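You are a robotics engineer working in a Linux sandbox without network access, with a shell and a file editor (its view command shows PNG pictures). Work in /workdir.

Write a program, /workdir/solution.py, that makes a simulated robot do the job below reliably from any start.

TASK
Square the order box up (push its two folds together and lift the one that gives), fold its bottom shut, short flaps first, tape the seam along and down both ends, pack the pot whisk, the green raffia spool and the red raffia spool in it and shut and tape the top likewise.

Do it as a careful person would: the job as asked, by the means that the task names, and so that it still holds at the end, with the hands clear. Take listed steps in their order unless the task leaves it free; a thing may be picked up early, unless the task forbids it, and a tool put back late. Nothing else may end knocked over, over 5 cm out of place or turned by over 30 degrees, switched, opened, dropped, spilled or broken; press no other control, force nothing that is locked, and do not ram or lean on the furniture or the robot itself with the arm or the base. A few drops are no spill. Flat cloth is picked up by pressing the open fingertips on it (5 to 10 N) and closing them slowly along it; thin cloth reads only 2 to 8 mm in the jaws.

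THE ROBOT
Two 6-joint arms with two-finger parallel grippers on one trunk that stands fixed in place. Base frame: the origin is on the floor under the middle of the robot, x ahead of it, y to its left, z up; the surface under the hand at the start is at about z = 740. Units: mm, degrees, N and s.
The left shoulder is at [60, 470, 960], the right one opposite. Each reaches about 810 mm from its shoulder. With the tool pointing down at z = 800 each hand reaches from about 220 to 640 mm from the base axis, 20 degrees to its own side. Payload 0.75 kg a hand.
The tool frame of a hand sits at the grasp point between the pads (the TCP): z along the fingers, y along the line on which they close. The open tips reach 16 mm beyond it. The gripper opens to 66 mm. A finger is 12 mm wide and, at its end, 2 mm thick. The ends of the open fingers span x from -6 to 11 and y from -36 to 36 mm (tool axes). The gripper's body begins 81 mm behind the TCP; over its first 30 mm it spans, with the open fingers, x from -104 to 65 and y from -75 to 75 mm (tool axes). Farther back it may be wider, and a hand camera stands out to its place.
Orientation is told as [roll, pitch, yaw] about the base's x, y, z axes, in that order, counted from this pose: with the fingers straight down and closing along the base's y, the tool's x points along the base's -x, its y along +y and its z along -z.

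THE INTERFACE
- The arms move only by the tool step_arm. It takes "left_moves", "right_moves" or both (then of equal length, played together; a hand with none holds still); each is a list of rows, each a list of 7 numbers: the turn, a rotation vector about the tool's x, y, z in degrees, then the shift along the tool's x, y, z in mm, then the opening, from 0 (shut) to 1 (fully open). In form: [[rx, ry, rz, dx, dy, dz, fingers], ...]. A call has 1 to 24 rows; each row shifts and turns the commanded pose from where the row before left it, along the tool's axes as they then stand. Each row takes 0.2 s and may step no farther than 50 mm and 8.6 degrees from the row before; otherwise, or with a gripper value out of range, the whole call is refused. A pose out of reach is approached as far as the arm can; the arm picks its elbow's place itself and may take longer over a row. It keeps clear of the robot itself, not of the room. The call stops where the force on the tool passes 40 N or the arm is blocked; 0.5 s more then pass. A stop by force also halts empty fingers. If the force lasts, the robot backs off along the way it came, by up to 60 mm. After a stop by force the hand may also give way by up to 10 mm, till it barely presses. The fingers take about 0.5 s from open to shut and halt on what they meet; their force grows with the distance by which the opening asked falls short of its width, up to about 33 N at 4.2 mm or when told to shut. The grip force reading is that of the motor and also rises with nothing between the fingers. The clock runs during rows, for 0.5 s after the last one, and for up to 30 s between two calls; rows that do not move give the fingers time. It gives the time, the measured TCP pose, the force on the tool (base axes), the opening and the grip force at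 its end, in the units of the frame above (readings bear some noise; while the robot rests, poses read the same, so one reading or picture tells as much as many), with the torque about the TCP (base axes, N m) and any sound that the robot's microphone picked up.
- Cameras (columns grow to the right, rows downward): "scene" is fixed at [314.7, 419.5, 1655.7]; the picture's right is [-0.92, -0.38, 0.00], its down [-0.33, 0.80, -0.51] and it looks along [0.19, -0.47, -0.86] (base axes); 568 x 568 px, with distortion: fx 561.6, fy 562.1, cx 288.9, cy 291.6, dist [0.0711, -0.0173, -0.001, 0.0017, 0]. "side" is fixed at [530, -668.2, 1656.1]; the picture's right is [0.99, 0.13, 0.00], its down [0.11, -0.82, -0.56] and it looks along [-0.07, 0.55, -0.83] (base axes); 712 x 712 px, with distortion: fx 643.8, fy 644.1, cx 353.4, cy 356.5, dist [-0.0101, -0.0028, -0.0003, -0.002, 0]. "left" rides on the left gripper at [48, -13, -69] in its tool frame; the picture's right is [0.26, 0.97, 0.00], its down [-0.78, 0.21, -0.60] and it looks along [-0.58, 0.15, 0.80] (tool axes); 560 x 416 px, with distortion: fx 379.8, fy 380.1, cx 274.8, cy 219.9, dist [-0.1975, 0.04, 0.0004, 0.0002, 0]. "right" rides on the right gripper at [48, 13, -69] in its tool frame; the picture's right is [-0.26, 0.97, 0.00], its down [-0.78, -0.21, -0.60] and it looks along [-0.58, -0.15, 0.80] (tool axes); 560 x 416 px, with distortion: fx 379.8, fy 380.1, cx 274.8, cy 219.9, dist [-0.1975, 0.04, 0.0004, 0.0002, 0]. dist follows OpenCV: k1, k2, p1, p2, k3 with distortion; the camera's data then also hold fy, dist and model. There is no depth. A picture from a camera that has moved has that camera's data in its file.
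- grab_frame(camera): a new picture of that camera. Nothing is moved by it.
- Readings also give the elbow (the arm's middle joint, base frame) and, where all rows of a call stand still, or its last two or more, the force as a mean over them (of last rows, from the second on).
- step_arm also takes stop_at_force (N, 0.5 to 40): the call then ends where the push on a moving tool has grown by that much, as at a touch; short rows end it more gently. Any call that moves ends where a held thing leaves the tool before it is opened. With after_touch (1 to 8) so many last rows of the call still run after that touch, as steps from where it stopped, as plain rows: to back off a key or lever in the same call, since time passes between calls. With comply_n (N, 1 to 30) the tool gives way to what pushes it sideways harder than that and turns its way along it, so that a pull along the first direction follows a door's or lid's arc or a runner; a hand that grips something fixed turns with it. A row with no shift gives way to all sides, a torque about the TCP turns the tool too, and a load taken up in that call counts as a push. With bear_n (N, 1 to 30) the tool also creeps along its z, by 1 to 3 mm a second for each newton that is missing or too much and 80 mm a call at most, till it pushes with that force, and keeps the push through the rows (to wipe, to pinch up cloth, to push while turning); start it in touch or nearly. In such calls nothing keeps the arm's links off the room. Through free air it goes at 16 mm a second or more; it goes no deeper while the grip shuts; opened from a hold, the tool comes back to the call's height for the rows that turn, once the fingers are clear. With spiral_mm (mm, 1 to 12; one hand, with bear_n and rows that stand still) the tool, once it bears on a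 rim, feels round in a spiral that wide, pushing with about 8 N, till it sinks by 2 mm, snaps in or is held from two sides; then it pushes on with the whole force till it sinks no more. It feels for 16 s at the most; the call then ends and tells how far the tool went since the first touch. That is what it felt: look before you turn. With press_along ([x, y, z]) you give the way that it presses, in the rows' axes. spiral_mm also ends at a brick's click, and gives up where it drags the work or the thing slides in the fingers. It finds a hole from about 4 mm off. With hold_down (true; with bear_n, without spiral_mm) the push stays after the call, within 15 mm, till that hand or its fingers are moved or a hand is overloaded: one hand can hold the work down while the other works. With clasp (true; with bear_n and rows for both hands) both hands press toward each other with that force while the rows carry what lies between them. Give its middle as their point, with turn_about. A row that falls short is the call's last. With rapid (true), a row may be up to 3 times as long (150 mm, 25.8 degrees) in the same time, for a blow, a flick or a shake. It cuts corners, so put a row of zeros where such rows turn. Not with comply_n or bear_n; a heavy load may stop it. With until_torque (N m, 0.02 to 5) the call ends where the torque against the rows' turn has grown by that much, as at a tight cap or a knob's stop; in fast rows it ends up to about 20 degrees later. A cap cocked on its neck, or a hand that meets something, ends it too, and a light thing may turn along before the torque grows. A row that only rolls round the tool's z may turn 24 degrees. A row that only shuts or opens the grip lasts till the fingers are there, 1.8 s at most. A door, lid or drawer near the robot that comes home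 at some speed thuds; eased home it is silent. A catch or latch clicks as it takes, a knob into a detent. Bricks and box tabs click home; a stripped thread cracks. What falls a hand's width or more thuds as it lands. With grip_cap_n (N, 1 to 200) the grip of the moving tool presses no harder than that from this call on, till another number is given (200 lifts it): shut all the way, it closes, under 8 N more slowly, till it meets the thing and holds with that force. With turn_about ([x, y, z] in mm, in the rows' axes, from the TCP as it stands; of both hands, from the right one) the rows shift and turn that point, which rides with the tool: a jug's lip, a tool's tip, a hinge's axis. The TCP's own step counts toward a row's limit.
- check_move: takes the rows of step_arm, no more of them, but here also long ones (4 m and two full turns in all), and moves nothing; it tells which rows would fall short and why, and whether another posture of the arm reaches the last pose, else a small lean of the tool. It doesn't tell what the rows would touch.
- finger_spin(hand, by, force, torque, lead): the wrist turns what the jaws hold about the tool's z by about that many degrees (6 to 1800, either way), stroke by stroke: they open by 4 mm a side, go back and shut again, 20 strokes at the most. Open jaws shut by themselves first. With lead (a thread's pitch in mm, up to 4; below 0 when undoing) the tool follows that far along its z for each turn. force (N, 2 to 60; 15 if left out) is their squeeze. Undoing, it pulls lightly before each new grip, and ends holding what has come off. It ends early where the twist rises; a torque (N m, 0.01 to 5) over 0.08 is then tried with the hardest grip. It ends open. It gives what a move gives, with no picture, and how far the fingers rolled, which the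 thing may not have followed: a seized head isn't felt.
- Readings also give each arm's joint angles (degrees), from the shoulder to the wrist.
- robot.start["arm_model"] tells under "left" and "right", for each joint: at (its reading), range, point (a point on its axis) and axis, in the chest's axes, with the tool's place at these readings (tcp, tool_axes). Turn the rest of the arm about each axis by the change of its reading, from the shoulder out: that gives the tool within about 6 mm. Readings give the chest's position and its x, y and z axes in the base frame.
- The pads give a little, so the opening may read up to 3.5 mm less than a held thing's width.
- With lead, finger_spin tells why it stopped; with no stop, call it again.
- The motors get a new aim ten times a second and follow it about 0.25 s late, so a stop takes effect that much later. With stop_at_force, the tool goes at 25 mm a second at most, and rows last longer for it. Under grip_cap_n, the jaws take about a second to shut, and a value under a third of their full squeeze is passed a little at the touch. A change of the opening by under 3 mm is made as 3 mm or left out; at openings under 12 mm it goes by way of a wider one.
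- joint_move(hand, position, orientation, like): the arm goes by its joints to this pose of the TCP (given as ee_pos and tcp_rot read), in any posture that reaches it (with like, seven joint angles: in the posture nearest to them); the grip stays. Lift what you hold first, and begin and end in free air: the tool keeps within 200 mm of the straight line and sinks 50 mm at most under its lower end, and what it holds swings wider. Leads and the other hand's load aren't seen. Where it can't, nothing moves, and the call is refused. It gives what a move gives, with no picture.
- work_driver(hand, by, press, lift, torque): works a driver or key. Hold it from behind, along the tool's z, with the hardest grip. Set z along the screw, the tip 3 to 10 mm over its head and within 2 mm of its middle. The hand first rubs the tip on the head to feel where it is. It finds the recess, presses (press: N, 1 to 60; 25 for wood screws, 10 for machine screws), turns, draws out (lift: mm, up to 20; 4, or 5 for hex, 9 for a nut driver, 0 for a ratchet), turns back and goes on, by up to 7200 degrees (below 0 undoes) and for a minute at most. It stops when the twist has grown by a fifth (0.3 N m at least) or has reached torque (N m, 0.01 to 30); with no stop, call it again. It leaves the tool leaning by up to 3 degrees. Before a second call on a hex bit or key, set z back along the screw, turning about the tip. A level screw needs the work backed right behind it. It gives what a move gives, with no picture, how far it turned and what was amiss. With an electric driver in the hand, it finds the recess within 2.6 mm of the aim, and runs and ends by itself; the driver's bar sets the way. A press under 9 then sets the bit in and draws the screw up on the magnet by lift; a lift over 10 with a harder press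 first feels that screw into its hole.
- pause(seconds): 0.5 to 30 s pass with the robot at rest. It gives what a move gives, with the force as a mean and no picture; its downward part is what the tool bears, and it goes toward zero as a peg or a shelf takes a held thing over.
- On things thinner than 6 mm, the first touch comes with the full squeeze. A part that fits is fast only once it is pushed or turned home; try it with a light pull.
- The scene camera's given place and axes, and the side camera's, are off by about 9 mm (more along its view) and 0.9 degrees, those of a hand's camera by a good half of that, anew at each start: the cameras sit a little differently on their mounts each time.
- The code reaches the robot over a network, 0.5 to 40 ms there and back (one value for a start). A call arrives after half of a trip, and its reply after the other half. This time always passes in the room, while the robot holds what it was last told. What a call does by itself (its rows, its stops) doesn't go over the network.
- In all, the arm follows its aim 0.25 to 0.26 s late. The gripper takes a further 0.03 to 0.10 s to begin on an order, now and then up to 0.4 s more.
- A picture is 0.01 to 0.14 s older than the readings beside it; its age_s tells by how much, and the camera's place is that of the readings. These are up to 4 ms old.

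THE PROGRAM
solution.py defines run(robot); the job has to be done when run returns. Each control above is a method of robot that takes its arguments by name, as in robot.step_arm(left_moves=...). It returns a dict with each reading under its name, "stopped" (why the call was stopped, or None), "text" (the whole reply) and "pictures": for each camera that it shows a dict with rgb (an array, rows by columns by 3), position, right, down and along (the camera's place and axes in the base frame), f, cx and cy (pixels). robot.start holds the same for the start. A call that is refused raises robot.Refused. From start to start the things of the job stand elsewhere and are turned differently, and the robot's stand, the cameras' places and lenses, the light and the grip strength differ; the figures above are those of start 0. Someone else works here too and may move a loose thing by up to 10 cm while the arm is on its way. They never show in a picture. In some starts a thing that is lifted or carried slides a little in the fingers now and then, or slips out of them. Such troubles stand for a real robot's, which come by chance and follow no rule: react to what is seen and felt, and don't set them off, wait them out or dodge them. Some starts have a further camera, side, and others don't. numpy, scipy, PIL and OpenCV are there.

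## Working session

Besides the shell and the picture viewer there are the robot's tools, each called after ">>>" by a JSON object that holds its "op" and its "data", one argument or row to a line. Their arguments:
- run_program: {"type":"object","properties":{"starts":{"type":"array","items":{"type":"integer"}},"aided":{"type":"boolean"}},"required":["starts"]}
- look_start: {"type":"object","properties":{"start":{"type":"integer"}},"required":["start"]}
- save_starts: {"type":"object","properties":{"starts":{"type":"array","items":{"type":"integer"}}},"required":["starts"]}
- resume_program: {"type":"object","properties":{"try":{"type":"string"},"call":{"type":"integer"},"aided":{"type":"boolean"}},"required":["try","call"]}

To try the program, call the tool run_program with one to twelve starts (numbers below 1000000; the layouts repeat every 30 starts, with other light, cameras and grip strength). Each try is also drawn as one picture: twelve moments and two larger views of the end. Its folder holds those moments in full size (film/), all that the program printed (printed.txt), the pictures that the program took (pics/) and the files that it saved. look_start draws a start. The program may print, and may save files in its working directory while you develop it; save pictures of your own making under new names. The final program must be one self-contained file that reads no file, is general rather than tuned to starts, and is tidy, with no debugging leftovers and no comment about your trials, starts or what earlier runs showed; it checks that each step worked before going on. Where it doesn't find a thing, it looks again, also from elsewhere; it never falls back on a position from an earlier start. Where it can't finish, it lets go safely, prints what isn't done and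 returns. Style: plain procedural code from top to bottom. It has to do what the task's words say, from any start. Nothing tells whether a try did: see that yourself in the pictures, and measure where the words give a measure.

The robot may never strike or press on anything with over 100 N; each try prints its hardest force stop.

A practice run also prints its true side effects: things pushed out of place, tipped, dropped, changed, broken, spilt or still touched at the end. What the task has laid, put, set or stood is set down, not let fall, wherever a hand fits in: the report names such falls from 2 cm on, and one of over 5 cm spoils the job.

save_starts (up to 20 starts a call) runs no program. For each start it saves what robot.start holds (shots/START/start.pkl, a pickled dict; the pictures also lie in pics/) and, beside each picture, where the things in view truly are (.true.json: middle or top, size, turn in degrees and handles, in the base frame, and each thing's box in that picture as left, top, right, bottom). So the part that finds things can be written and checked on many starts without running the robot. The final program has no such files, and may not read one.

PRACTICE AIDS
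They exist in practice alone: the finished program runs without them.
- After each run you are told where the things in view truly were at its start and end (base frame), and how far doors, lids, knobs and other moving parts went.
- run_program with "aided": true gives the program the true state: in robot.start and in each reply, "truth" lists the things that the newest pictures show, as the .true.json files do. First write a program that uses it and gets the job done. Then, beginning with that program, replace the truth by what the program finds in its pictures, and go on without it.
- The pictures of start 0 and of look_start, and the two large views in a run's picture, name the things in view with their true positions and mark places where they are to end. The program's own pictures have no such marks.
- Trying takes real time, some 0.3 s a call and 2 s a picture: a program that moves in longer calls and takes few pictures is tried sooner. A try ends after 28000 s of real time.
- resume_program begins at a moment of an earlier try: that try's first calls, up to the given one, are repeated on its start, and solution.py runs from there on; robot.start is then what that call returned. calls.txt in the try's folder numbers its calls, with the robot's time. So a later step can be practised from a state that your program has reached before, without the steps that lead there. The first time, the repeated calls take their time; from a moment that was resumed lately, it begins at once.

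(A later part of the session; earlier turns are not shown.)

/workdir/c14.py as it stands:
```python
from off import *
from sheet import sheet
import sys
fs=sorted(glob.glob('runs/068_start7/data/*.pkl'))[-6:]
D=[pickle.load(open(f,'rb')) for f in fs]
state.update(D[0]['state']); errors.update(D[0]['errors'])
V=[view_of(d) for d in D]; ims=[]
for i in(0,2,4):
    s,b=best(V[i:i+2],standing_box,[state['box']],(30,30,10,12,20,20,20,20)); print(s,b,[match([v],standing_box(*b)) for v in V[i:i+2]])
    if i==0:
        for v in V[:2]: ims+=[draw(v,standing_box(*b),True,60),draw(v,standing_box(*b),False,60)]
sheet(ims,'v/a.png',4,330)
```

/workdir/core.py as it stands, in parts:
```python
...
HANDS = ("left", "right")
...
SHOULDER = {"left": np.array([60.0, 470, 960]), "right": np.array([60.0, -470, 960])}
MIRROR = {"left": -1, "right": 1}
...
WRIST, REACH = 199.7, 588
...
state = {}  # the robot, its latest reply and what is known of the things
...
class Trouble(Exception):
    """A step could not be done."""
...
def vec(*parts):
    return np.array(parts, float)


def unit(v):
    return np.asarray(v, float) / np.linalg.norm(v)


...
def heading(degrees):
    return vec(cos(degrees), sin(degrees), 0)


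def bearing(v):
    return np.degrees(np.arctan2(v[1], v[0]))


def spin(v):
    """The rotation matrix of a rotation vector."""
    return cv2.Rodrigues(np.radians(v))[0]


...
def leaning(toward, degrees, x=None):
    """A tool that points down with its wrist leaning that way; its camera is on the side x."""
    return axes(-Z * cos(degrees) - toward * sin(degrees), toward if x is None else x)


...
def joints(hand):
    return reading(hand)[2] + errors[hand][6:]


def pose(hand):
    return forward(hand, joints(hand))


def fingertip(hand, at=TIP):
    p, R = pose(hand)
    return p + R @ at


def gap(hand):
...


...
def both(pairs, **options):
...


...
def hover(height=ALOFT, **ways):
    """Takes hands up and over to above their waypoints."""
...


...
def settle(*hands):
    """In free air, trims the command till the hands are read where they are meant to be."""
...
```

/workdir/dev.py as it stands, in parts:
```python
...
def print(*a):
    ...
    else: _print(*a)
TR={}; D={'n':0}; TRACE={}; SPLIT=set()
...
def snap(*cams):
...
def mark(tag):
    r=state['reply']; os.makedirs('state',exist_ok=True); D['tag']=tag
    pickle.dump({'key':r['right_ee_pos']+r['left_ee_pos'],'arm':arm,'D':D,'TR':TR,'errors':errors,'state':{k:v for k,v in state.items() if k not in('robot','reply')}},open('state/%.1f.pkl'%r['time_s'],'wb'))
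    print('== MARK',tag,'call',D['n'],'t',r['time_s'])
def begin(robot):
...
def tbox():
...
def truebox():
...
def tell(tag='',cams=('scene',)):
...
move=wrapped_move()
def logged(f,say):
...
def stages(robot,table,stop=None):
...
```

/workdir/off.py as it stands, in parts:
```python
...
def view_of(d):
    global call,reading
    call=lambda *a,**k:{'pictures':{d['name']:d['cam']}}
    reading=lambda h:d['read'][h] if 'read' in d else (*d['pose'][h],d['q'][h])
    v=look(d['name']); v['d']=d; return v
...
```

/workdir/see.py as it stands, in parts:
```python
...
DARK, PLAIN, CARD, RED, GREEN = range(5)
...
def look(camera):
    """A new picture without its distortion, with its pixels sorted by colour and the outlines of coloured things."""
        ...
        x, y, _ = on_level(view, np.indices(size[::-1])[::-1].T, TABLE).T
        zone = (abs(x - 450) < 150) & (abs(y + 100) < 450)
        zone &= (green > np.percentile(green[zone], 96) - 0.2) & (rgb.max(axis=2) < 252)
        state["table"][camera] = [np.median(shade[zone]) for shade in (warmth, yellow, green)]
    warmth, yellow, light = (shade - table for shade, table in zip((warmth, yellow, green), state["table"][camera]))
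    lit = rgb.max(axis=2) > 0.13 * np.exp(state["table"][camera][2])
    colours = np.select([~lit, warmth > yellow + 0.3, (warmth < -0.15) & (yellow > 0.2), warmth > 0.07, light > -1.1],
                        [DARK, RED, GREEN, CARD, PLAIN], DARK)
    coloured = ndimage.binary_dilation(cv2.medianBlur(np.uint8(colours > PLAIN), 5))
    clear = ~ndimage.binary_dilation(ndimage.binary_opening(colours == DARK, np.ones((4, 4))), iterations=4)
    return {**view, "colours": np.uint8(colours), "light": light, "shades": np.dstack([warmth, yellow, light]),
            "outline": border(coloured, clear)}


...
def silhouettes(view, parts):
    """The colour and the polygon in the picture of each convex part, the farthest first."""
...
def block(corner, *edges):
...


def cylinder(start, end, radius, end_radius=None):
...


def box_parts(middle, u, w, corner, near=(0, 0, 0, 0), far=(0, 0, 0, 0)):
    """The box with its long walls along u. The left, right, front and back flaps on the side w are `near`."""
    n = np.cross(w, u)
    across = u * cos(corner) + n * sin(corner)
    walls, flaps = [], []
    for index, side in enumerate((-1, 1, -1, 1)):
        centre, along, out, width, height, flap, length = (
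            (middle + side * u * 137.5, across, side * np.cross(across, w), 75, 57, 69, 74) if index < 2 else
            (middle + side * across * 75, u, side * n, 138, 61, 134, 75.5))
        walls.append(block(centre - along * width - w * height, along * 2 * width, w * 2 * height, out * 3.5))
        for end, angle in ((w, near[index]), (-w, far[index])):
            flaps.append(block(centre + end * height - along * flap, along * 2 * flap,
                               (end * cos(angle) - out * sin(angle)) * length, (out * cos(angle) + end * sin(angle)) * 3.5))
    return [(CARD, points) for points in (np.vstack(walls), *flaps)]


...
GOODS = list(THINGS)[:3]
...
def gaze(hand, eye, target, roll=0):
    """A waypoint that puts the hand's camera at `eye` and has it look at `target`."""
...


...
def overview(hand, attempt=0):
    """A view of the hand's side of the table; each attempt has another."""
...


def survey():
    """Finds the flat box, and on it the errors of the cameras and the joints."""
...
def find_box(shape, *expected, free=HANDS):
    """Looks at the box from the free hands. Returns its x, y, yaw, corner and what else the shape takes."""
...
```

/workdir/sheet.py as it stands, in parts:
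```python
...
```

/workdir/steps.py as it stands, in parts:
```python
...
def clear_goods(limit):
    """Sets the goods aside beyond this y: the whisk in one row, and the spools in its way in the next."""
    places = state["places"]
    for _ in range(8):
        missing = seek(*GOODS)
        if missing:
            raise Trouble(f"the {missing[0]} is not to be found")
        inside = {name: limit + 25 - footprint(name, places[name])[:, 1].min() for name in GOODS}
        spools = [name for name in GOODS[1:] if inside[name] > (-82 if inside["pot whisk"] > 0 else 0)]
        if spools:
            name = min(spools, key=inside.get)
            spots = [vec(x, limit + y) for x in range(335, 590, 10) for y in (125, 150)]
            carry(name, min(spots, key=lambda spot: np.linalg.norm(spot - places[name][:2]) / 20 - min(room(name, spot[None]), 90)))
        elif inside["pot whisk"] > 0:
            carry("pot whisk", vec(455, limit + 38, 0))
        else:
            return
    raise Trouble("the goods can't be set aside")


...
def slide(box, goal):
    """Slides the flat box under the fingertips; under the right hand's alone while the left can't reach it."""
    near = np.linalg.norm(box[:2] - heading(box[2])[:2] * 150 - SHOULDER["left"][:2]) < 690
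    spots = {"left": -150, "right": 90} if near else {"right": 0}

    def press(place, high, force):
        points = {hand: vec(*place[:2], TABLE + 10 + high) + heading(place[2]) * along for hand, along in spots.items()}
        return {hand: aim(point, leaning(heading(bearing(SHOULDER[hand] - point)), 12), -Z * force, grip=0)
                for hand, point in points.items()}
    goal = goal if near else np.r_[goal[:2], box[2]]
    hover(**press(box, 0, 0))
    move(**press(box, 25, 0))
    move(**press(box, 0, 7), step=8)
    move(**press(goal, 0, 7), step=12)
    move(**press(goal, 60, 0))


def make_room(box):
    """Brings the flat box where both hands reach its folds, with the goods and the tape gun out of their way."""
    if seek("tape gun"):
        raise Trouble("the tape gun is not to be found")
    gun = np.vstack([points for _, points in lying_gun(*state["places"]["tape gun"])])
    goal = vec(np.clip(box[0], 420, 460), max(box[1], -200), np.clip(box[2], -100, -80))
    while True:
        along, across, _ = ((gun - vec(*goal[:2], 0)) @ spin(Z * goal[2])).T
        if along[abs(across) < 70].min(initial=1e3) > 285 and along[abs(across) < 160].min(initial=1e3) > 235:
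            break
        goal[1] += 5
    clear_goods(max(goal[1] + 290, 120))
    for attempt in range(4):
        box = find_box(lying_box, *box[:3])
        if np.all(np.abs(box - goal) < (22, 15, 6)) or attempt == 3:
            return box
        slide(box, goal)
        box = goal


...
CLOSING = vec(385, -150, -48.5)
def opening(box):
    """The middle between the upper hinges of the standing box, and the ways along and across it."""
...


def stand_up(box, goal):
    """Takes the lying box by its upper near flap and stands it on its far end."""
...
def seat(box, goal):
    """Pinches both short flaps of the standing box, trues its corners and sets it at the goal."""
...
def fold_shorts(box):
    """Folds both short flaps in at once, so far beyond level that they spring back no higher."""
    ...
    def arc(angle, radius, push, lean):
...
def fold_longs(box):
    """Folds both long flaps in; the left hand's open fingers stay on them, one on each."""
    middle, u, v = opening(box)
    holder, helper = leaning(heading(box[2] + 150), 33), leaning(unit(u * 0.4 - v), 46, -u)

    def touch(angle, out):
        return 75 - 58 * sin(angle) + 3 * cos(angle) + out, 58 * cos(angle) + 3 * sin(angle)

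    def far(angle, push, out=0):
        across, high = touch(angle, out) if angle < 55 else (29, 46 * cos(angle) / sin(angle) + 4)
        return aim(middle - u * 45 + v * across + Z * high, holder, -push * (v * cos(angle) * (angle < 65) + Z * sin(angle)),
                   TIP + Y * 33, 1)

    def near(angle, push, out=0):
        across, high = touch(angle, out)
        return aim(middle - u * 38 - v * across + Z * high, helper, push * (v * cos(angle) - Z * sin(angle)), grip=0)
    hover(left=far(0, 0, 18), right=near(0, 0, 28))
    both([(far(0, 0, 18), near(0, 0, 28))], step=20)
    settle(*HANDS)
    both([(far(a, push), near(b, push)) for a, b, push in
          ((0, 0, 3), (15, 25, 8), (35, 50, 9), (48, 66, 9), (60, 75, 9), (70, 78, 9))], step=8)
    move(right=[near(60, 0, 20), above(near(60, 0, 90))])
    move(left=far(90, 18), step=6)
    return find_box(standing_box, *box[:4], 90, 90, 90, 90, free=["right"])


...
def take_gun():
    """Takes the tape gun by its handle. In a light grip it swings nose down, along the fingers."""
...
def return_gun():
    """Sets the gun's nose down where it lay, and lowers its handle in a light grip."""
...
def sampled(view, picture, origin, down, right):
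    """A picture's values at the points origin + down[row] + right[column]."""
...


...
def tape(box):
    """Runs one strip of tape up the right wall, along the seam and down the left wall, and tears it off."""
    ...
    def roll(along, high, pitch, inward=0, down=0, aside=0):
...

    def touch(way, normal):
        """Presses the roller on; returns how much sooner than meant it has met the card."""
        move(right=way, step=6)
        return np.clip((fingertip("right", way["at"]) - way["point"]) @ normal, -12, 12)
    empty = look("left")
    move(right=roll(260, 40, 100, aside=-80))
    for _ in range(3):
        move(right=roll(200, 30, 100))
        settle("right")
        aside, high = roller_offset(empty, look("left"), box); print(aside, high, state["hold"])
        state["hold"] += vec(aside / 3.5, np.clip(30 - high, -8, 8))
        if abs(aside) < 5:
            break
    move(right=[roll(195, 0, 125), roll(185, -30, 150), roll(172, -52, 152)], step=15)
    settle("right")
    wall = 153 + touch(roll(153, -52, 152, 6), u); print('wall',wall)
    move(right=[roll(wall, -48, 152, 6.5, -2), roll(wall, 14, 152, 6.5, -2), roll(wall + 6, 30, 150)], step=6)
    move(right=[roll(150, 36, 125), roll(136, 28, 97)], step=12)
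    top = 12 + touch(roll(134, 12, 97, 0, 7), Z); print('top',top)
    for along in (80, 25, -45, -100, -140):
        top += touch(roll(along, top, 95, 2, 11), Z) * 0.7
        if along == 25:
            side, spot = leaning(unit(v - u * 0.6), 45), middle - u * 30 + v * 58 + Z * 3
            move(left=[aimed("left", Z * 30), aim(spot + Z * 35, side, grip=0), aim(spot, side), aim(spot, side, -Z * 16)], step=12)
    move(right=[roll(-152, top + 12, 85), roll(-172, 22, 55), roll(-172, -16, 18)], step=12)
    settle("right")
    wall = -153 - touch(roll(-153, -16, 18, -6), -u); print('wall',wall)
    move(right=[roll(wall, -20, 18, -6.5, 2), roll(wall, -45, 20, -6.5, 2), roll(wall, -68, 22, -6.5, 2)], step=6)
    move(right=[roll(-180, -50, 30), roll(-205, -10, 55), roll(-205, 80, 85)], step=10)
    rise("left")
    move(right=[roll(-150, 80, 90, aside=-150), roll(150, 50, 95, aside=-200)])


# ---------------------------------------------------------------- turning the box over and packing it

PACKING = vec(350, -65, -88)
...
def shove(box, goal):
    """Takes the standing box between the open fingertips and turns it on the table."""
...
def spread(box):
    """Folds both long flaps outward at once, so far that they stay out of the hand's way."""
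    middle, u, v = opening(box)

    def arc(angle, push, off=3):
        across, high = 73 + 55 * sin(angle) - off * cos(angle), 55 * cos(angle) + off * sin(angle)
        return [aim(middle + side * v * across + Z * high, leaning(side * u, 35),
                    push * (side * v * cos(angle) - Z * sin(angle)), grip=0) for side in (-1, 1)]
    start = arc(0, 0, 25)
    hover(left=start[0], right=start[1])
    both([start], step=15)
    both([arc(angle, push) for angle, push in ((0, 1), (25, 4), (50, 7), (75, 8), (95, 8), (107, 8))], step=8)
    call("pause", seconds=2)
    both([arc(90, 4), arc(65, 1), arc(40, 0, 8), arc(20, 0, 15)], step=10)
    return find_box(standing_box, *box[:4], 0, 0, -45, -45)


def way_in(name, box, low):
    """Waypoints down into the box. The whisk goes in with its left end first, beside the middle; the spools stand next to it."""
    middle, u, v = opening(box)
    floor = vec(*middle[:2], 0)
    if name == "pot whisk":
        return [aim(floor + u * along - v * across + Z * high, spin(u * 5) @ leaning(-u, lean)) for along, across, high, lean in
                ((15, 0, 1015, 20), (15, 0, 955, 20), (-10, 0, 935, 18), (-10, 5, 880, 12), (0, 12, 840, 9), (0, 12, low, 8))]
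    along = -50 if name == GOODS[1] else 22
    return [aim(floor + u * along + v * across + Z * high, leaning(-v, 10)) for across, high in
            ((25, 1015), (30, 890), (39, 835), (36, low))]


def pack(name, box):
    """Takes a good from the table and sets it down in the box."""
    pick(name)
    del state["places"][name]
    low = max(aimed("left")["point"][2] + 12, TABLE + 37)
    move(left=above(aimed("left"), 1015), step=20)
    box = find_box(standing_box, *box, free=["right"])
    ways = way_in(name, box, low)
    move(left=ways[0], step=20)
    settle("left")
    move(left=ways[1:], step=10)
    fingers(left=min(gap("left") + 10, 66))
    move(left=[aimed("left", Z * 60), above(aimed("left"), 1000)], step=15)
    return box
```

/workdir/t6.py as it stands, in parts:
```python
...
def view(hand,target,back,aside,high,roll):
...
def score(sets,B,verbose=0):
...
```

View /workdir/v/a.png

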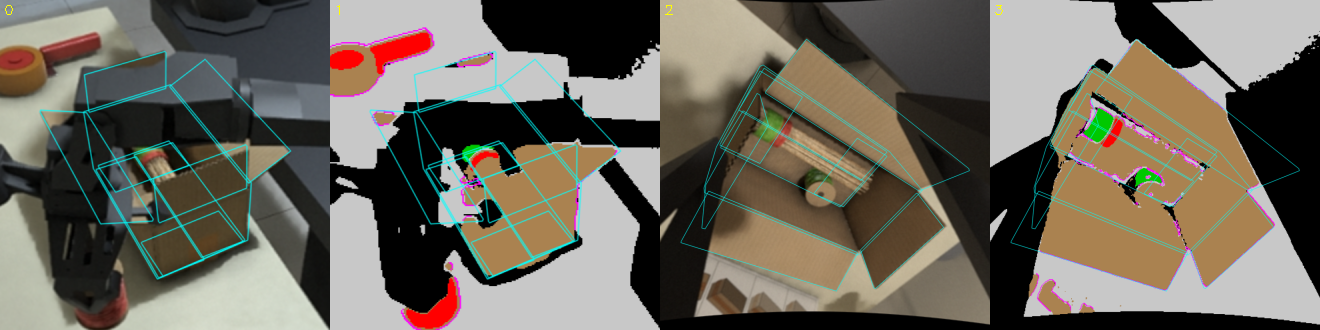

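```bash
cd /workdir; python3 - <<'E'
s=open('see.py').read()
s=s.replace('''    coloured = ndimage.binary_dilation(cv2''','''    arms = np.zeros(colours.shape, np.uint8)
    for _, polygon in silhouettes(view, [part for hand in HANDS if hand != camera for part in arm_parts(hand)]):
        cv2.fillConvexPoly(arms, np.int32(polygon), 1)
    colours[(arms > 0) & (colours == PLAIN)] = DARK
    coloured = ndimage.binary_dilation(cv2''')
s=s.replace('''def box_parts(''','''def arm_parts(hand):
    q, (p, R) = joints(hand), pose(hand)
    elbow = SHOULDER[hand] + spin(Z * MIRROR[hand] * q[0]) @ spin(Y * q[1]) @ vec(60, 0, 300)
    wrist = p - R[:, 2] * WRIST
    links = [cylinder(end + unit(end - start) * 35, start, 52) for start, end in ((SHOULDER[hand], elbow), (elbow, wrist), (p, wrist))]
    head = [block(vec(-25, -77, -105), X * 50, Y * 154, Z * 40), block(vec(-115, -33, -155), X * 115, Y * 66, Z * 55)]
    return [(DARK, points) for points in links + [p + points @ R.T for points in head]]


def box_parts(''')
open('see.py','w').write(s)
s=open('steps.py').read()
s=s.replace("spin(u * 5) @ leaning(-u, lean)","spin(-u * 5) @ leaning(-u, lean)")
s=s.replace("    move(left=ways[0], step=20)\n","    move(left=ways[0], right=overview(\"right\"), step=20)\n")
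s=s.replace("((0, 1), (25, 4), (50, 7), (75, 8), (95, 8), (107, 8))","((0, 1), (25, 4), (50, 6), (75, 6), (95, 6))")
s=s.replace("both([arc(90, 4), arc(65, 1), arc(40, 0, 8), arc(20, 0, 15)], step=10)","both([arc(75, 3), arc(50, 1), arc(20, 0, 15)], step=10)")
s=s.replace('''    hover(left=far(0, 0, 18), right=near(0, 0, 28))
    both([(far(0, 0, 18), near(0, 0, 28))], step=20)
    settle(*HANDS)
    both([(far(a, push), near(b, push)) for a, b, push in
          ((0, 0, 3), (15, 25, 8), (35, 50, 9), (48, 66, 9), (60, 75, 9), (70, 78, 9))], step=8)
''','''    first = [(-60, -60, 0), (-35, -35, 2), (-15, -15, 4), (0, 3, 6)] if state["turned"] else [(0, 0, 3)]
    start = far(first[0][0], 0, 22), near(first[0][0], 0, 30)
    hover(left=start[0], right=start[1])
    both([start], step=20)
    settle(*HANDS)
    both([(far(a, push), near(b, push)) for a, b, push in
          (*first, (15, 25, 8), (35, 50, 9), (48, 66, 9), (60, 75, 9), (70, 78, 9))], step=8)
''')
s=s.replace("top += touch(roll(along, top, 95, 2, 11), Z) * 0.7","top += touch(roll(along, top, 95, 0, 11, 3), Z) * 0.7")
s=s.replace("move(right=[roll(-152, top + 12, 85), roll(-172, 22, 55), roll(-172, -16, 18)], step=12)","move(right=[roll(-152, top + 12, 85, aside=3), roll(-172, 22, 55, aside=5), roll(-172, -16, 18, aside=7)], step=12)")
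s=s.replace("touch(roll(-153, -16, 18, -6), -u)","touch(roll(-153, -16, 18, -6, 0, 7), -u)")
s=s.replace("[roll(wall, -20, 18, -6.5, 2), roll(wall, -45, 20, -6.5, 2), roll(wall, -68, 22, -6.5, 2)]","[roll(wall, high, pitch, -6.5, 2, 7) for high, pitch in ((-20, 18), (-45, 20), (-68, 22))]")
open('steps.py','w').write(s)
E
sed -i 's/    reading=lambda h:d/    reading=lambda h:d/' off.py; python3 c14.py
cat > e1.py <<'E'
def goodsrep():
    snap('scene','left'); C,u,w,th=tbox(); B=spin(Z*bearing(u)); f=lambda p:np.r_[((p-C)@B)[:2],p[2]]
    if fingertip('left')[2]<830: print('     tip',f(fingertip('left')),*['%s %s y%.0f t%.0f'%(n[:3],f(np.array(TR[n]['centre'])),TR[n]['yaw'],TR[n].get('tilt',-1)) for n in GOODS if n in TR and np.linalg.norm(np.array(TR[n]['centre'])-fingertip('left'))<130],truebox()[:25],truebox()[-14:])
TRACE.update(pack=goodsrep,fold_longs=('scene',)); SPLIT.update(['fold_longs'])
def run(robot):
    stages(robot,[('up2',0),('spread',spread)]+[(n[:3],lambda b,n=n:pack(n,b)) for n in GOODS]+[('seat2',lambda b:seat(b,CLOSING)),('shorts2',fold_shorts),('longs2',fold_longs)])
E
./mk see.py steps.py dev.py e1.py
```

```text
0.7978992799418668 [349.9 -71.7 -87.8  92.8   3.9 -14.7 -64.  -68.6] [np.float64(0.6412483039348711), np.float64(0.8171638457338563)]
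0.787749452813184 [350.3 -69.1 -87.6  93.7   4.3   0.2 -64.5 -68.9] [np.float64(0.6572811773818745), np.float64(0.8125038544557508)]
0.8606648858057928 [350.  -72.3 -88.   92.5   3.7   5.6 -64.6 -68.9] [np.float64(0.6617004680187208), np.float64(0.8928169588259273)]
```

>>> {"op": "resume_program", "data": {
  "try": "067_start7",
  "call": 324,
  "aided": true
}}

```text
start 7: the program ran to its end; ended at 641 s after 138 calls; force stops 0; side effects: order box back top is still touched; order box front top is still touched; picture: runs/069_start7/film.png
truly, at the start (base frame, mm): order box middle [418.0, -122.0, 742.0], turned -85.0 degrees; pot whisk middle [418.0, 147.0, 764.0], turned 85.0 degrees; order box inside top [364.0, -126.0, 818.0], turned -85.0 degrees; green raffia spool middle [327.0, 262.0, 768.0], turned 8.0 degrees; red raffia spool middle [539.0, 269.0, 768.0], turned 23.0 degrees; order box front bottom flap middle [320.0, -130.0, 742.0], turned to 0.0 degrees (shut 90.0, open 0.0); order box left bottom flap middle [318.0, -67.0, 748.0], turned to 0.0 degrees (shut 90.0, open 0.0); order box left wall middle [413.0, -59.0, 748.0], turned to 2.0 degrees (shut 90.0, open 0.0); order box back bottom flap middle [332.0, -279.0, 751.0], turned to 0.0 degrees (shut 90.0, open 0.0); order box back wall middle [430.0, -271.0, 751.0], turned to 178.0 degrees (shut 90.0, open 0.0); order box left top flap middle [507.0, -51.0, 748.0], turned to 0.0 degrees (shut 90.0, open 0.0); order box front top flap middle [517.0, -113.0, 742.0], turned to 0.0 degrees (shut 90.0, open 0.0); order box right bottom flap middle [341.0, -341.0, 744.0], turned to -0.0 degrees (shut 90.0, open 0.0); order box right wall middle [436.0, -334.0,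 744.0], turned to 2.0 degrees (shut 90.0, open 0.0); order box back top flap middle [529.0, -263.0, 751.0], turned to 0.0 degrees (shut 90.0, open 0.0); order box right top flap middle [530.0, -326.0, 744.0], turned to -0.0 degrees (shut 90.0, open 0.0)
truly, at the end (base frame, mm): order box middle [432.0, -96.0, 802.0], turned -46.0 degrees; pot whisk middle [376.0, -160.0, 771.0], turned 45.0 degrees; green raffia spool middle [374.0, -90.0, 774.0], turned 90.0 degrees; red raffia spool middle [427.0, -142.0, 771.0], turned 88.0 degrees; order box left top flap middle [310.0, -79.0, 859.0], turned to 90.0 degrees (shut 90.0, open 0.0); order box front top flap middle [405.0, -123.0, 863.0], turned to 90.3 degrees (shut 90.0, open 0.0); order box back top flap middle [354.0, -181.0, 863.0], turned to 89.5 degrees (shut 90.0, open 0.0); order box left wall middle [282.0, -53.0, 802.0], turned to 87.4 degrees (shut 90.0, open 0.0); order box back wall middle [327.0, -208.0, 802.0], turned to 92.5 degrees (shut 90.0, open 0.0); order box front bottom flap middle [405.0, -123.0, 742.0], turned to 90.0 degrees (shut 90.0, open 0.0); order box back bottom flap middle [354.0, -182.0, 742.0], turned to 90.0 degrees (shut 90.0, open 0.0); order box right top flap middle [449.0, -226.0, 859.0], turned to 90.0 degrees (shut 90.0, open 0.0); order box right bottom flap middle [449.0, -226.0, 745.0], turned to 89.7 degrees (shut 90.0, open 0.0); order box right wall middle [477.0, -252.0, 802.0], turned to 87.4 degrees (shut 90.0, open 0.0)
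truly, parts that move: order box front bottom flap turns from 90 (shut) to 0 (open) degrees: 0 at the start, 0 to 90.2 on the way, 90 at the end; order box left bottom flap turns from 90 (shut) to 0 (open) degrees: 0 at the start, 0 to 89.9 on the way, 89.7 at the end; order box left wall turns from 90 (shut) to 0 (open) degrees: 2 at the start, 2 to 87.5 on the way, 87.4 at the end; order box back bottom flap turns from 90 (shut) to 0 (open) degrees: 0 at the start, 0 to 90.2 on the way, 90 at the end; order box back wall turns from 90 (shut) to 0 (open) degrees: 178 at the start, 92.5 to 178 on the way, 92.5 at the end; order box left top flap turns from 90 (shut) to 0 (open) degrees: 0 at the start, -11.1 to 149.7 on the way, 90 at the end; order box front top flap turns from 90 (shut) to 0 (open) degrees: 0 at the start, -96 to 90.3 on the way, 90.3 at the end; order box right bottom flap turns from 90 (shut) to 0 (open) degrees: -0 at the start, -0 to 90.6 on the way, 89.7 at the end
```

```bash
cd /workdir; ./L 170 | sed 's/ q\[[^]]*\]//g;s/ wz -100//' | grep -v 'pack:'
```

```text
069_start7
resumed 067_start7/state/440.8.pkl up2 0.7
#334 find_box [345 -73 -89 92 3 2 -52 -56] 0.90 T[349 -68 802] yaw -89 th 88 bot 89 90 90 90 top 0 0 -52 -49
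== spread call 333 t 461.0
#341 reach_for pot w 0.80 [457 157 -0] err [-4 -4]
#348 find_box [347 -73 -89 94 4 2 -51 -57] 0.89 T[349 -68 802] yaw -89 th 88 bot 89 90 90 90 top 0 0 -52 -49
     tip [7 -13 778] pot [0 -8 787] y3 t9 T[349 -68 802] yaw -89 wz op 0 0 -52 -49
== pot call 358 t 492.6
#367 reach_for green 0.87 [324 258] err [-3 -4]
#374 find_box [345 -73 -88 92 3 7 -50 -56] 0.84 T[349 -68 802] yaw -89 th 88 bot 89 89 90 90 top 0 0 -52 -49
     tip [-45 32 787] pot [3 -7 771] y2 t0 gre [-49 38 785] y48 t1 T[349 -68 802] yaw -89 wz op 0 0 -52 -49
== gre call 384 t 529.2
#391 reach_for red r 0.85 [537 265] err [-2 -4]
#398 find_box [346 -73 -89 93 4 -15 -51 -58] 0.80 T[349 -68 802] yaw -89 th 88 bot 89 89 90 90 top 0 0 -52 -49
     tip [27 35 786] pot [3 -8 771] y2 t1 gre [-48 39 774] y48 t5 red [24 38 782] y46 t12 T[349 -68 802] yaw -89 wz op 0 0 -52 -49
== red call 407 t 561.1
#420 find_box [385 -149 -49 92 1 1 -49 -53] 0.82 T[389 -144 802] yaw -49 th 88 bot 89 89 90 90 top -1 -1 -52 -49
== seat2 call 419 t 581.2
#431 find_box [384 -152 -50 92 90 90 -48 -53] 0.84 T[390 -147 802] yaw -50 th 88 bot 89 89 90 90 top 89 87 -52 -49
== shorts2 call 430 t 610.5
 fold_longs:928 l e[-0 -0 -3] F[-15 15 -8] w66 | r e[-1 0 6] F[5 2 3] w0
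  #433  T[390 -147 802] yaw -50 th 88 bot 89 89 90 90 top 89 87 -52 -49
 fold_longs:929 l e[-0 0 -1] F[2 -2 5] w66 | r e[1 3 3] F[0 1 0] w0
  #435  T[390 -147 802] yaw -50 th 88 bot 89 89 90 90 top 89 87 -52 -49
 fold_longs:931 l e[7 5 -3] F[7 -4 4] w66 | r e[-1 2 2] F[-6 -4 1] w0
  #438  T[389 -147 802] yaw -50 th 88 bot 89 89 90 90 top 89 87 -50 -44
 fold_longs:931 l e[1 1 -7] F[2 1 -7] w66 | r e[-1 0 1] F[-1 0 -4] w0
  #440  T[385 -152 802] yaw -49 th 88 bot 89 89 90 90 top 89 87 -32 -25
 fold_longs:931 l e[-4 -2 -6] F[5 0 -6] w66 | r e[-0 2 2] F[-8 -6 -1] w0
  #442  T[385 -151 806] yaw -49 th 88 bot 89 89 90 90 top 89 87 -10 -9
 fold_longs:931 l e[-16 -7 -8] F[-0 7 -6] w66 | r e[2 1 4] F[-8 -5 -2] w0
  #444  T[382 -152 803] yaw -47 th 88 bot 89 89 90 90 top 89 87 9 15
 fold_longs:931 l e[-26 -12 -6] F[-7 19 -2] w66 | r e[0 1 -1] F[-8 -8 0] w0
  #446  T[378 -153 802] yaw -46 th 88 bot 89 89 90 90 top 89 88 29 37
 fold_longs:931 l e[-18 -8 -6] F[-2 12 2] w66 | r e[-1 -0 -4] F[-10 -8 4] w0
  #448  T[379 -152 802] yaw -46 th 88 bot 89 89 90 90 top 89 88 41 58
 fold_longs:931 l e[-16 -6 -5] F[4 1 8] w66 | r e[-3 -1 -5] F[-9 -7 4] w0
  #450  T[379 -152 802] yaw -46 th 88 bot 89 89 90 90 top 89 89 51 72
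 fold_longs:931 l e[-17 -7 -6] F[3 -0 8] w66 | r e[-3 -1 -6] F[-8 -6 5] w0
  #452  T[379 -152 802] yaw -46 th 88 bot 89 89 90 90 top 89 89 65 80
 fold_longs:931 l e[-18 -7 -7] F[-0 -5 10] w65 | r e[-2 -1 -5] F[-8 -6 6] w0
  #454  T[379 -152 802] yaw -46 th 88 bot 89 89 90 90 top 89 89 76 82
 fold_longs:933 r e[1 0 -1] F[7 6 -3] w0
  #456  T[379 -152 802] yaw -46 th 88 bot 89 89 90 90 top 89 89 76 75
 fold_longs:933 r e[-2 -0 3] F[2 1 -5] w0
  #458  T[379 -152 802] yaw -46 th 87 bot 89 89 90 90 top 89 89 76 75
 fold_longs:934 l e[-17 -6 -3] F[3 -12 23] w65
  #460  T[379 -152 802] yaw -46 th 87 bot 89 89 90 90 top 90 90 90 89
#463 find_box [374 -156 -46 95 90 90 64 90] 0.86 T[379 -152 802] yaw -46 th 87 bot 89 89 90 90 top 90 90 90 89
== longs2 call 462 t 641.2
```

```bash
cd /workdir
cat > e1.py <<'E'
TRACE.update(tape=gunrep); SPLIT.update(['tape']); TRACE['touch']=gunrep
def photos(box):
    m,u,v=opening(box)
    for h,s in(('left',-1),('right',1)):
        hover(**{h:gaze(h,m+s*u*260-v*40+Z*130,m+s*u*100-Z*20)}); move(**{h:gaze(h,m+s*u*260-v*40+Z*130,m+s*u*100-Z*20)}); look(h)
    tell()
def run(robot):
    stages(robot,[('longs2',0),('gun',lambda b:take_gun()),('tape',tape),('back',lambda b:return_gun()),('photos',photos)])
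E
./mk see.py steps.py dev.py e1.py
```

```text
(no output)
```

>>> {"op": "resume_program", "data": {
  "try": "069_start7",
  "call": 462,
  "aided": true
}}

```text
start 7: the program ran to its end; ended at 785 s after 109 calls; force stops 0; side effects: none; picture: runs/070_start7/film.png
truly, at the start (base frame, mm): order box middle [418.0, -122.0, 742.0], turned -85.0 degrees; pot whisk middle [418.0, 147.0, 764.0], turned 85.0 degrees; order box inside top [364.0, -126.0, 818.0], turned -85.0 degrees; green raffia spool middle [327.0, 262.0, 768.0], turned 8.0 degrees; red raffia spool middle [539.0, 269.0, 768.0], turned 23.0 degrees; order box front bottom flap middle [320.0, -130.0, 742.0], turned to 0.0 degrees (shut 90.0, open 0.0); order box left bottom flap middle [318.0, -67.0, 748.0], turned to 0.0 degrees (shut 90.0, open 0.0); order box left wall middle [413.0, -59.0, 748.0], turned to 2.0 degrees (shut 90.0, open 0.0); order box back bottom flap middle [332.0, -279.0, 751.0], turned to 0.0 degrees (shut 90.0, open 0.0); order box back wall middle [430.0, -271.0, 751.0], turned to 178.0 degrees (shut 90.0, open 0.0); order box left top flap middle [507.0, -51.0, 748.0], turned to 0.0 degrees (shut 90.0, open 0.0); order box front top flap middle [517.0, -113.0, 742.0], turned to 0.0 degrees (shut 90.0, open 0.0); order box right bottom flap middle [341.0, -341.0, 744.0], turned to -0.0 degrees (shut 90.0, open 0.0); order box right wall middle [436.0, -334.0, 744.0], turned to 2.0 degrees (shut 90.0, open 0.0); order box back top flap middle [529.0, -263.0, 751.0], turned to 0.0 degrees (shut 90.0, open 0.0); order box right top flap middle [530.0, -326.0, 744.0], turned to -0.0 degrees (shut 90.0, open 0.0)
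truly, at the end (base frame, mm): order box middle [431.0, -93.0, 802.0], turned -46.0 degrees; pot whisk middle [375.0, -156.0, 771.0], turned 45.0 degrees; green raffia spool middle [373.0, -87.0, 774.0], turned 90.0 degrees; red raffia spool middle [427.0, -139.0, 771.0], turned 88.0 degrees; order box left top flap middle [309.0, -76.0, 859.0], turned to 90.0 degrees (shut 90.0, open 0.0); order box right top flap middle [449.0, -222.0, 859.0], turned to 90.0 degrees (shut 90.0, open 0.0); order box left wall middle [281.0, -49.0, 802.0], turned to 87.5 degrees (shut 90.0, open 0.0); order box right wall middle [476.0, -248.0, 802.0], turned to 87.5 degrees (shut 90.0, open 0.0); order box back top flap middle [353.0, -178.0, 863.0], turned to 89.8 degrees (shut 90.0, open 0.0); order box front top flap middle [404.0, -119.0, 863.0], turned to 90.3 degrees (shut 90.0, open 0.0); order box back wall middle [326.0, -205.0, 802.0], turned to 92.5 degrees (shut 90.0, open 0.0); red tape gun middle [468.0, -540.0, 769.0], turned 10.0 degrees
truly, parts that move: order box front bottom flap turns from 90 (shut) to 0 (open) degrees: 0 at the start, 0 to 90.2 on the way, 90 at the end; order box left bottom flap turns from 90 (shut) to 0 (open) degrees: 0 at the start, 0 to 89.9 on the way, 89.7 at the end; order box left wall turns from 90 (shut) to 0 (open) degrees: 2 at the start, 2 to 87.5 on the way, 87.5 at the end; order box back bottom flap turns from 90 (shut) to 0 (open) degrees: 0 at the start, 0 to 90.2 on the way, 90 at the end; order box back wall turns from 90 (shut) to 0 (open) degrees: 178 at the start, 92.5 to 178 on the way, 92.5 at the end; order box left top flap turns from 90 (shut) to 0 (open) degrees: 0 at the start, -11.1 to 149.7 on the way, 90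 at the end; order box front top flap turns from 90 (shut) to 0 (open) degrees: 0 at the start, -96 to 90.3 on the way, 90.3 at the end; order box right bottom flap turns from 90 (shut) to 0 (open) degrees: -0 at the start, -0 to 90.6 on the way, 89.7 at the end
```

```bash
cd /workdir; ./L 150 | sed 's/ q\[[^]]*\]//g;s/ wz -100//'; ./Y 3 440 - left -1 0 0 0 0 right -1 0 0 0 0 scene -1 385 -150 820 220
```

```text
070_start7
resumed 069_start7/state/641.2.pkl longs2 0.1
#471 reach_for tape  0.74 [457 -538 8] err [-2 -1]
== gun call 476 t 669.9
  #479  plan [260 -80 43] e [-5 0 1] true [253 -89 40] uns [-2 -9 -5] rel [49 0] c [-1 2] w22 [379 -152 802] yaw -46 th 88 bot 89 89 90 90 top
  #481  plan [200 -0 33] e [-7 2 3] true [190 -8 31] uns [-3 -10 -5] rel [49 1] c [1 1] w22
roller score 0.92 seam 4.8 -1.9 -13 25
-11.111607142857144 25 [50 5]
  #486  plan [200 -0 33] e [-0 -0 -5] true [200 1 27] uns [-0 1 -1] rel [49 1] c [1 -1] w22
roller score 0.89 seam 4.8 -1.9 0 28
1.8883928571428568 28 [47 10]
  #490  plan [195 -0 3] e [2 -0 3] true [197 -0 7] uns [-1 0 1] rel [49 0] c [-0 -2] w22
  #492  plan [185 -0 -27] e [2 0 0] true [187 -1 -27] uns [0 -1 0] rel [49 0] c [-2 -2] w22
  #494  plan [172 -0 -49] e [3 0 1] true [174 -2 -47] uns [-0 -2 1] rel [49 0] c [-1 -2] w22
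  #497  plan [153 -0 -49] e [-0 -0 -4] true [154 0 -55] uns [1 1 -2] rel [49 1] c [-1 -1] w22  ripx1
wall 152.58655023691534
  #499  plan [153 -0 -45] e [-1 0 -6] true [153 -0 -54] uns [1 -1 -3] rel [49 2] c [-0 -2] w22
   #500 tape:1038 heard: rip, rip
  #501  plan [153 -0 17] e [-22 3 5] true [133 -0 14] uns [2 -3 -8] rel [48 3] c [3 -1] w22  rip, ripx1
  #503  plan [159 -0 33] e [-2 -1 -3] true [160 -5 22] uns [3 -4 -7] rel [48 3] c [1 -1] w22
  #505  plan [150 -0 39] e [-1 2 -1] true [154 -4 33] uns [5 -5 -5] rel [48 3] c [1 -1] w22
  #507  plan [136 -0 31] e [-6 4 1] true [133 3 32] uns [2 -1 0] rel [49 1] c [-0 -1] w22
  #509  plan [134 -0 15] e [-2 -0 -4] true [134 -0 11] uns [2 0 0] rel [49 1] c [-0 -1] w22
top 7.847667423219718
  #511  plan [80 3 11] e [-1 -1 -1] true [77 -1 12] uns [-2 -2 2] rel [48 0] c [-0 -0] w22  ripx1
  #513  plan [25 3 10] e [-1 -1 -1] true [23 -0 11] uns [-1 -2 2] rel [48 -0] c [-2 -0] w22  ripx1
  #515  plan [25 3 10] e [-2 -1 -0] true [23 -1 11] uns [-1 -3 2] rel [48 0] c [-2 -0] w22
  #517  plan [25 3 10] e [-2 -1 -0] true [23 -1 11] uns [-0 -2 2] rel [48 0] c [-2 -0] w22
  #519  plan [25 3 10] e [-2 -1 -1] true [23 -1 11] uns [-0 -2 2] rel [48 0] c [-2 -0] w22
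  #521  plan [25 3 10] e [-2 -1 -0] true [23 -2 11] uns [0 -4 1] rel [48 1] c [0 -0] w22
   #522 touch:1024 heard: rip, rip
  #523  plan [-45 3 9] e [-2 -4 -0] true [-49 -3 12] uns [-2 -2 2] rel [48 0] c [-1 0] w22 [379 -152 802] yaw -46 th 88 bot 89 89 90 90 top 90
   #524 touch:1024 heard: rip, rip
  #525  plan [-100 3 9] e [-4 -1 -0] true [-105 -0 11] uns [-1 -2 2] rel [48 0] c [-1 0] w22  rip, ripx1
  #527  plan [-140 3 9] e [-8 -8 -7] true [-148 -5 4] uns [-0 -1 2] rel [48 -1] c [-3 1] w22  ripx1
  #529  plan [-152 3 17] e [-11 -1 5] true [-163 1 23] uns [-1 -2 2] rel [48 -1] c [-3 -1] w22
  #531  plan [-172 5 25] e [-13 -6 -3] true [-187 -3 25] uns [-2 -3 3] rel [48 -0] c [-1 -1] w22
  #533  plan [-172 7 -13] e [-5 -4 -10] true [-181 -0 -21] uns [-3 -3 2] rel [48 -0] c [3 -2] w22 [379 -152 802] yaw -46 th 88 bot 89 89 90 90
  #538  plan [-153 7 -13] e [5 -2 -4] true [-154 1 -20] uns [-6 -5 -3] rel [48 -2] c [-0 -0] w22  ripx1
wall -147.8655602688592
  #540  plan [-148 7 -17] e [2 -1 -10] true [-152 0 -30] uns [-6 -5 -3] rel [48 -2] c [-0 -0] w22  ripx1
  #542  plan [-148 7 -42] e [2 -2 -11] true [-154 0 -58] uns [-8 -5 -5] rel [48 -2] c [0 0] w22  ripx1
   #543 tape:1049 heard: snap, rip
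  #544  plan [-148 7 -65] e [2 -1 -8] true [-152 1 -77] uns [-7 -5 -4] rel [48 -2] c [-0 -0] w22  snap, ripx1
  #546  plan [-180 0 -47] e [4 1 -6] true [-184 -3 -57] uns [-8 -3 -4] rel [48 -2] c [0 0] w22
  #548  plan [-205 0 -7] e [3 4 -3] true [-209 0 -11] uns [-8 -4 -0] rel [48 -2] c [0 -0] w22
   #549 tape:1050 heard: snap
  #550  plan [-205 0 83] e [7 8 -2] true [-205 5 84] uns [-7 -3 3] rel [48 -2] c [1 -1] w22  snapx1
  #552  plan [-205 0 81] e [6 7 -2] true [-202 4 82] uns [-4 -3 3] rel [48 -2] c [1 -1] w22 [378 -149 804] yaw -46 th 88 bot 89 89 90 90 top 9
  #554  plan [-150 -150 81] e [3 7 7] true [-150 -150 91] uns [-2 -7 3] rel [48 -0] c [4 -1] w22
  #556  plan [150 -200 51] e [17 -7 -0] true [165 -209 54] uns [-2 -2 3] rel [48 -0] c [3 -0] w22
== tape call 555 t 748.8
== back call 562 t 767.6
  #572  T[378 -149 804] yaw -46 th 88 bot 89 89 90 90 top 90 90 90 89
== photos call 571 t 785.1
```

View /workdir/v/a.png

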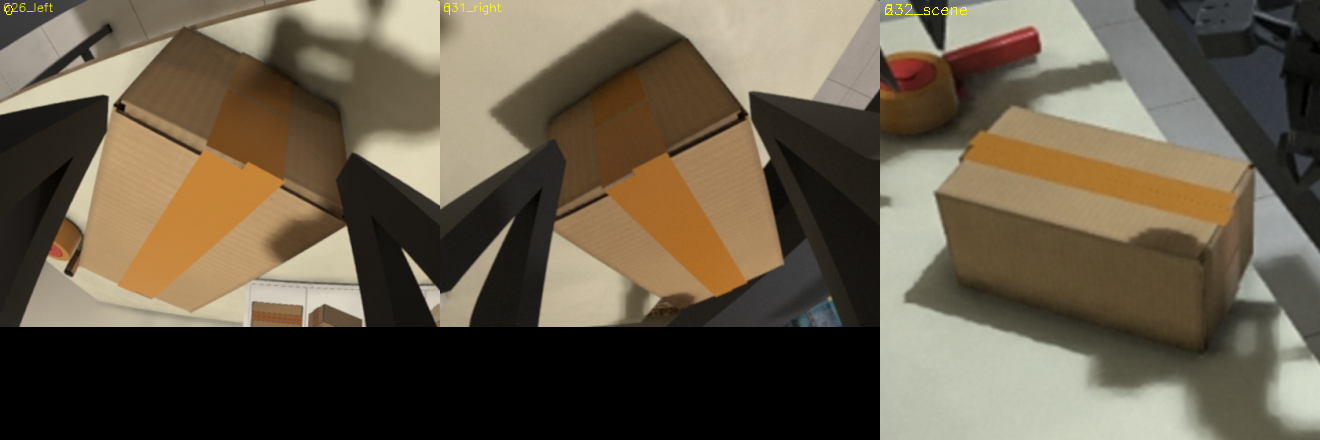

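```bash
cd /workdir
python3 - <<'E'
s=open('steps.py').read()
s=s.replace("((-20, 18), (-45, 20), (-68, 22))","((-20, 18), (-40, 20), (-57, 22))")
s=s.replace("roll(-180, -50, 30)","roll(-180, -45, 30)")
s=s.replace("; print(aside, high, state[\"hold\"])","").replace("; print('wall',wall)","").replace("; print('top',top)","")
import re
s=re.sub(r"    print\('roller score.*\n","",s)
# slide
s=s.replace('''    near = np.linalg.norm(box[:2] - heading(box[2])[:2] * 150 - SHOULDER["left"][:2]) < 690
    spots = {"left": -150, "right": 90} if near else {"right": 0}
''','''    near = np.linalg.norm(box[:2] - heading(box[2])[:2] * 185 - SHOULDER["left"][:2]) < 625
    spots = {"left": -185, "right": 110} if near else {"right": 0}
''').replace("leaning(heading(bearing(SHOULDER[hand] - point)), 12)","leaning(heading(bearing(SHOULDER[hand] - point)), 4)")
s=s.replace('''        spools = [name for name in GOODS[1:] if inside[name] > (-82 if inside["pot whisk"] > 0 else 0)]''',
'''        spools = [name for name in GOODS[1:] if inside[name] > (-72 if inside["pot whisk"] > 0 else min(limit - 165, 0))]''')
s=s.replace("for y in (125, 150)]","for y in (118, 138)]").replace("max(goal[1] + 290, 120)","max(goal[1] + 290, 135)")
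i=s.index('# ---------------------------------------------------------------- turning the box over')
s=s[:i].rstrip()+'''


def tape_shades(view, box, side):
    """How much yellower than the card the strip is, from the middle of the top to low on one end wall."""
    middle, u, v = opening(box)
    path = [u * side * along + Z * 2 for along in range(0, 128, 9)] + [u * side * 141 - Z * depth for depth in range(14, 52, 9)]
    yellow = np.ma.array(view["shades"][..., 1], mask=view["colours"] == DARK).filled(np.nan)
    strip, card = (sampled(view, yellow, middle, np.array(path), np.outer(across, v))
                   for across in (np.r_[-14:15:4], np.r_[-60:-35:6, 36:61:6]))
    return (np.ma.median(np.ma.masked_invalid(strip), axis=1) - np.ma.median(np.ma.masked_invalid(card), axis=1)).filled(np.nan)


def taped(box):
    """Looks at the box from both ends. True if the strip has no gap."""
    middle, u, v = opening(box)
    ways = {hand: gaze(hand, middle + side * u * 250 - v * 30 + Z * 110, middle + side * u * 125 + Z * 15)
            for hand, side in zip(HANDS, (-1, 1))}
    hover(**ways)
    move(**ways)
    shades = np.concatenate([tape_shades(look(hand), box, side) for hand, side in zip(HANDS, (-1, 1))])
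    return np.nanmin(shades) > 0.2


def shut_and_tape(box):
    box = fold_shorts(seat(box, CLOSING))
    for _ in range(3):
        box = fold_longs(box)
        take_gun()
        tape(box)
        return_gun()
        box = find_box(standing_box, *box[:4], 90, 90, 90, 90)
        if taped(box):
            return box
    raise Trouble("the tape does not stick")


'''+s[i:]
open('steps.py','w').write(s)
s=open('dev.py').read()
s+='''
roller_offset=logged(roller_offset,lambda r,*a:str(r and np.array(r)))
tape_shades=logged(tape_shades,lambda r,*a:'min %.2f med %.2f nan %d%s'%(np.nanmin(r),np.nanmedian(r),np.isnan(r).sum(),' %s'%(r*100) if np.nanmin(r)<.3 else ''))
def check(box):
    box=find_box(standing_box, *box[:4], 90, 90, 90, 90); state['box']=box
    if not taped(box): raise Trouble('tape gap')
def closing(k): return [('seat'+k,lambda b:seat(b,CLOSING)),('shorts'+k,fold_shorts),('longs'+k,fold_longs),('gun'+k,lambda b:take_gun()),('tape'+k,tape),('back'+k,lambda b:return_gun()),('check'+k,check)]
ALL=[('survey',lambda b:survey()),('room',make_room),('square',square_up),('up',lambda b:stand_up(b,CLOSING))]+closing('')+[('shove',lambda b:shove(b,vec(400,-140,-88))),('tip',tip_over),('up2',lambda b:stand_up(b,PACKING)),('spread',spread)]+[(n[:3],lambda b,n=n:pack(n,b)) for n in GOODS]+closing('2')
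'''
s=s.replace("print('== MARK',tag","print('== MARK',tag")
open('dev.py','w').write(s)
E
cat > e1.py <<'E'
def run(robot): stages(robot,ALL)
E
./mk see.py steps.py dev.py e1.py
```

```text
(no output)
```

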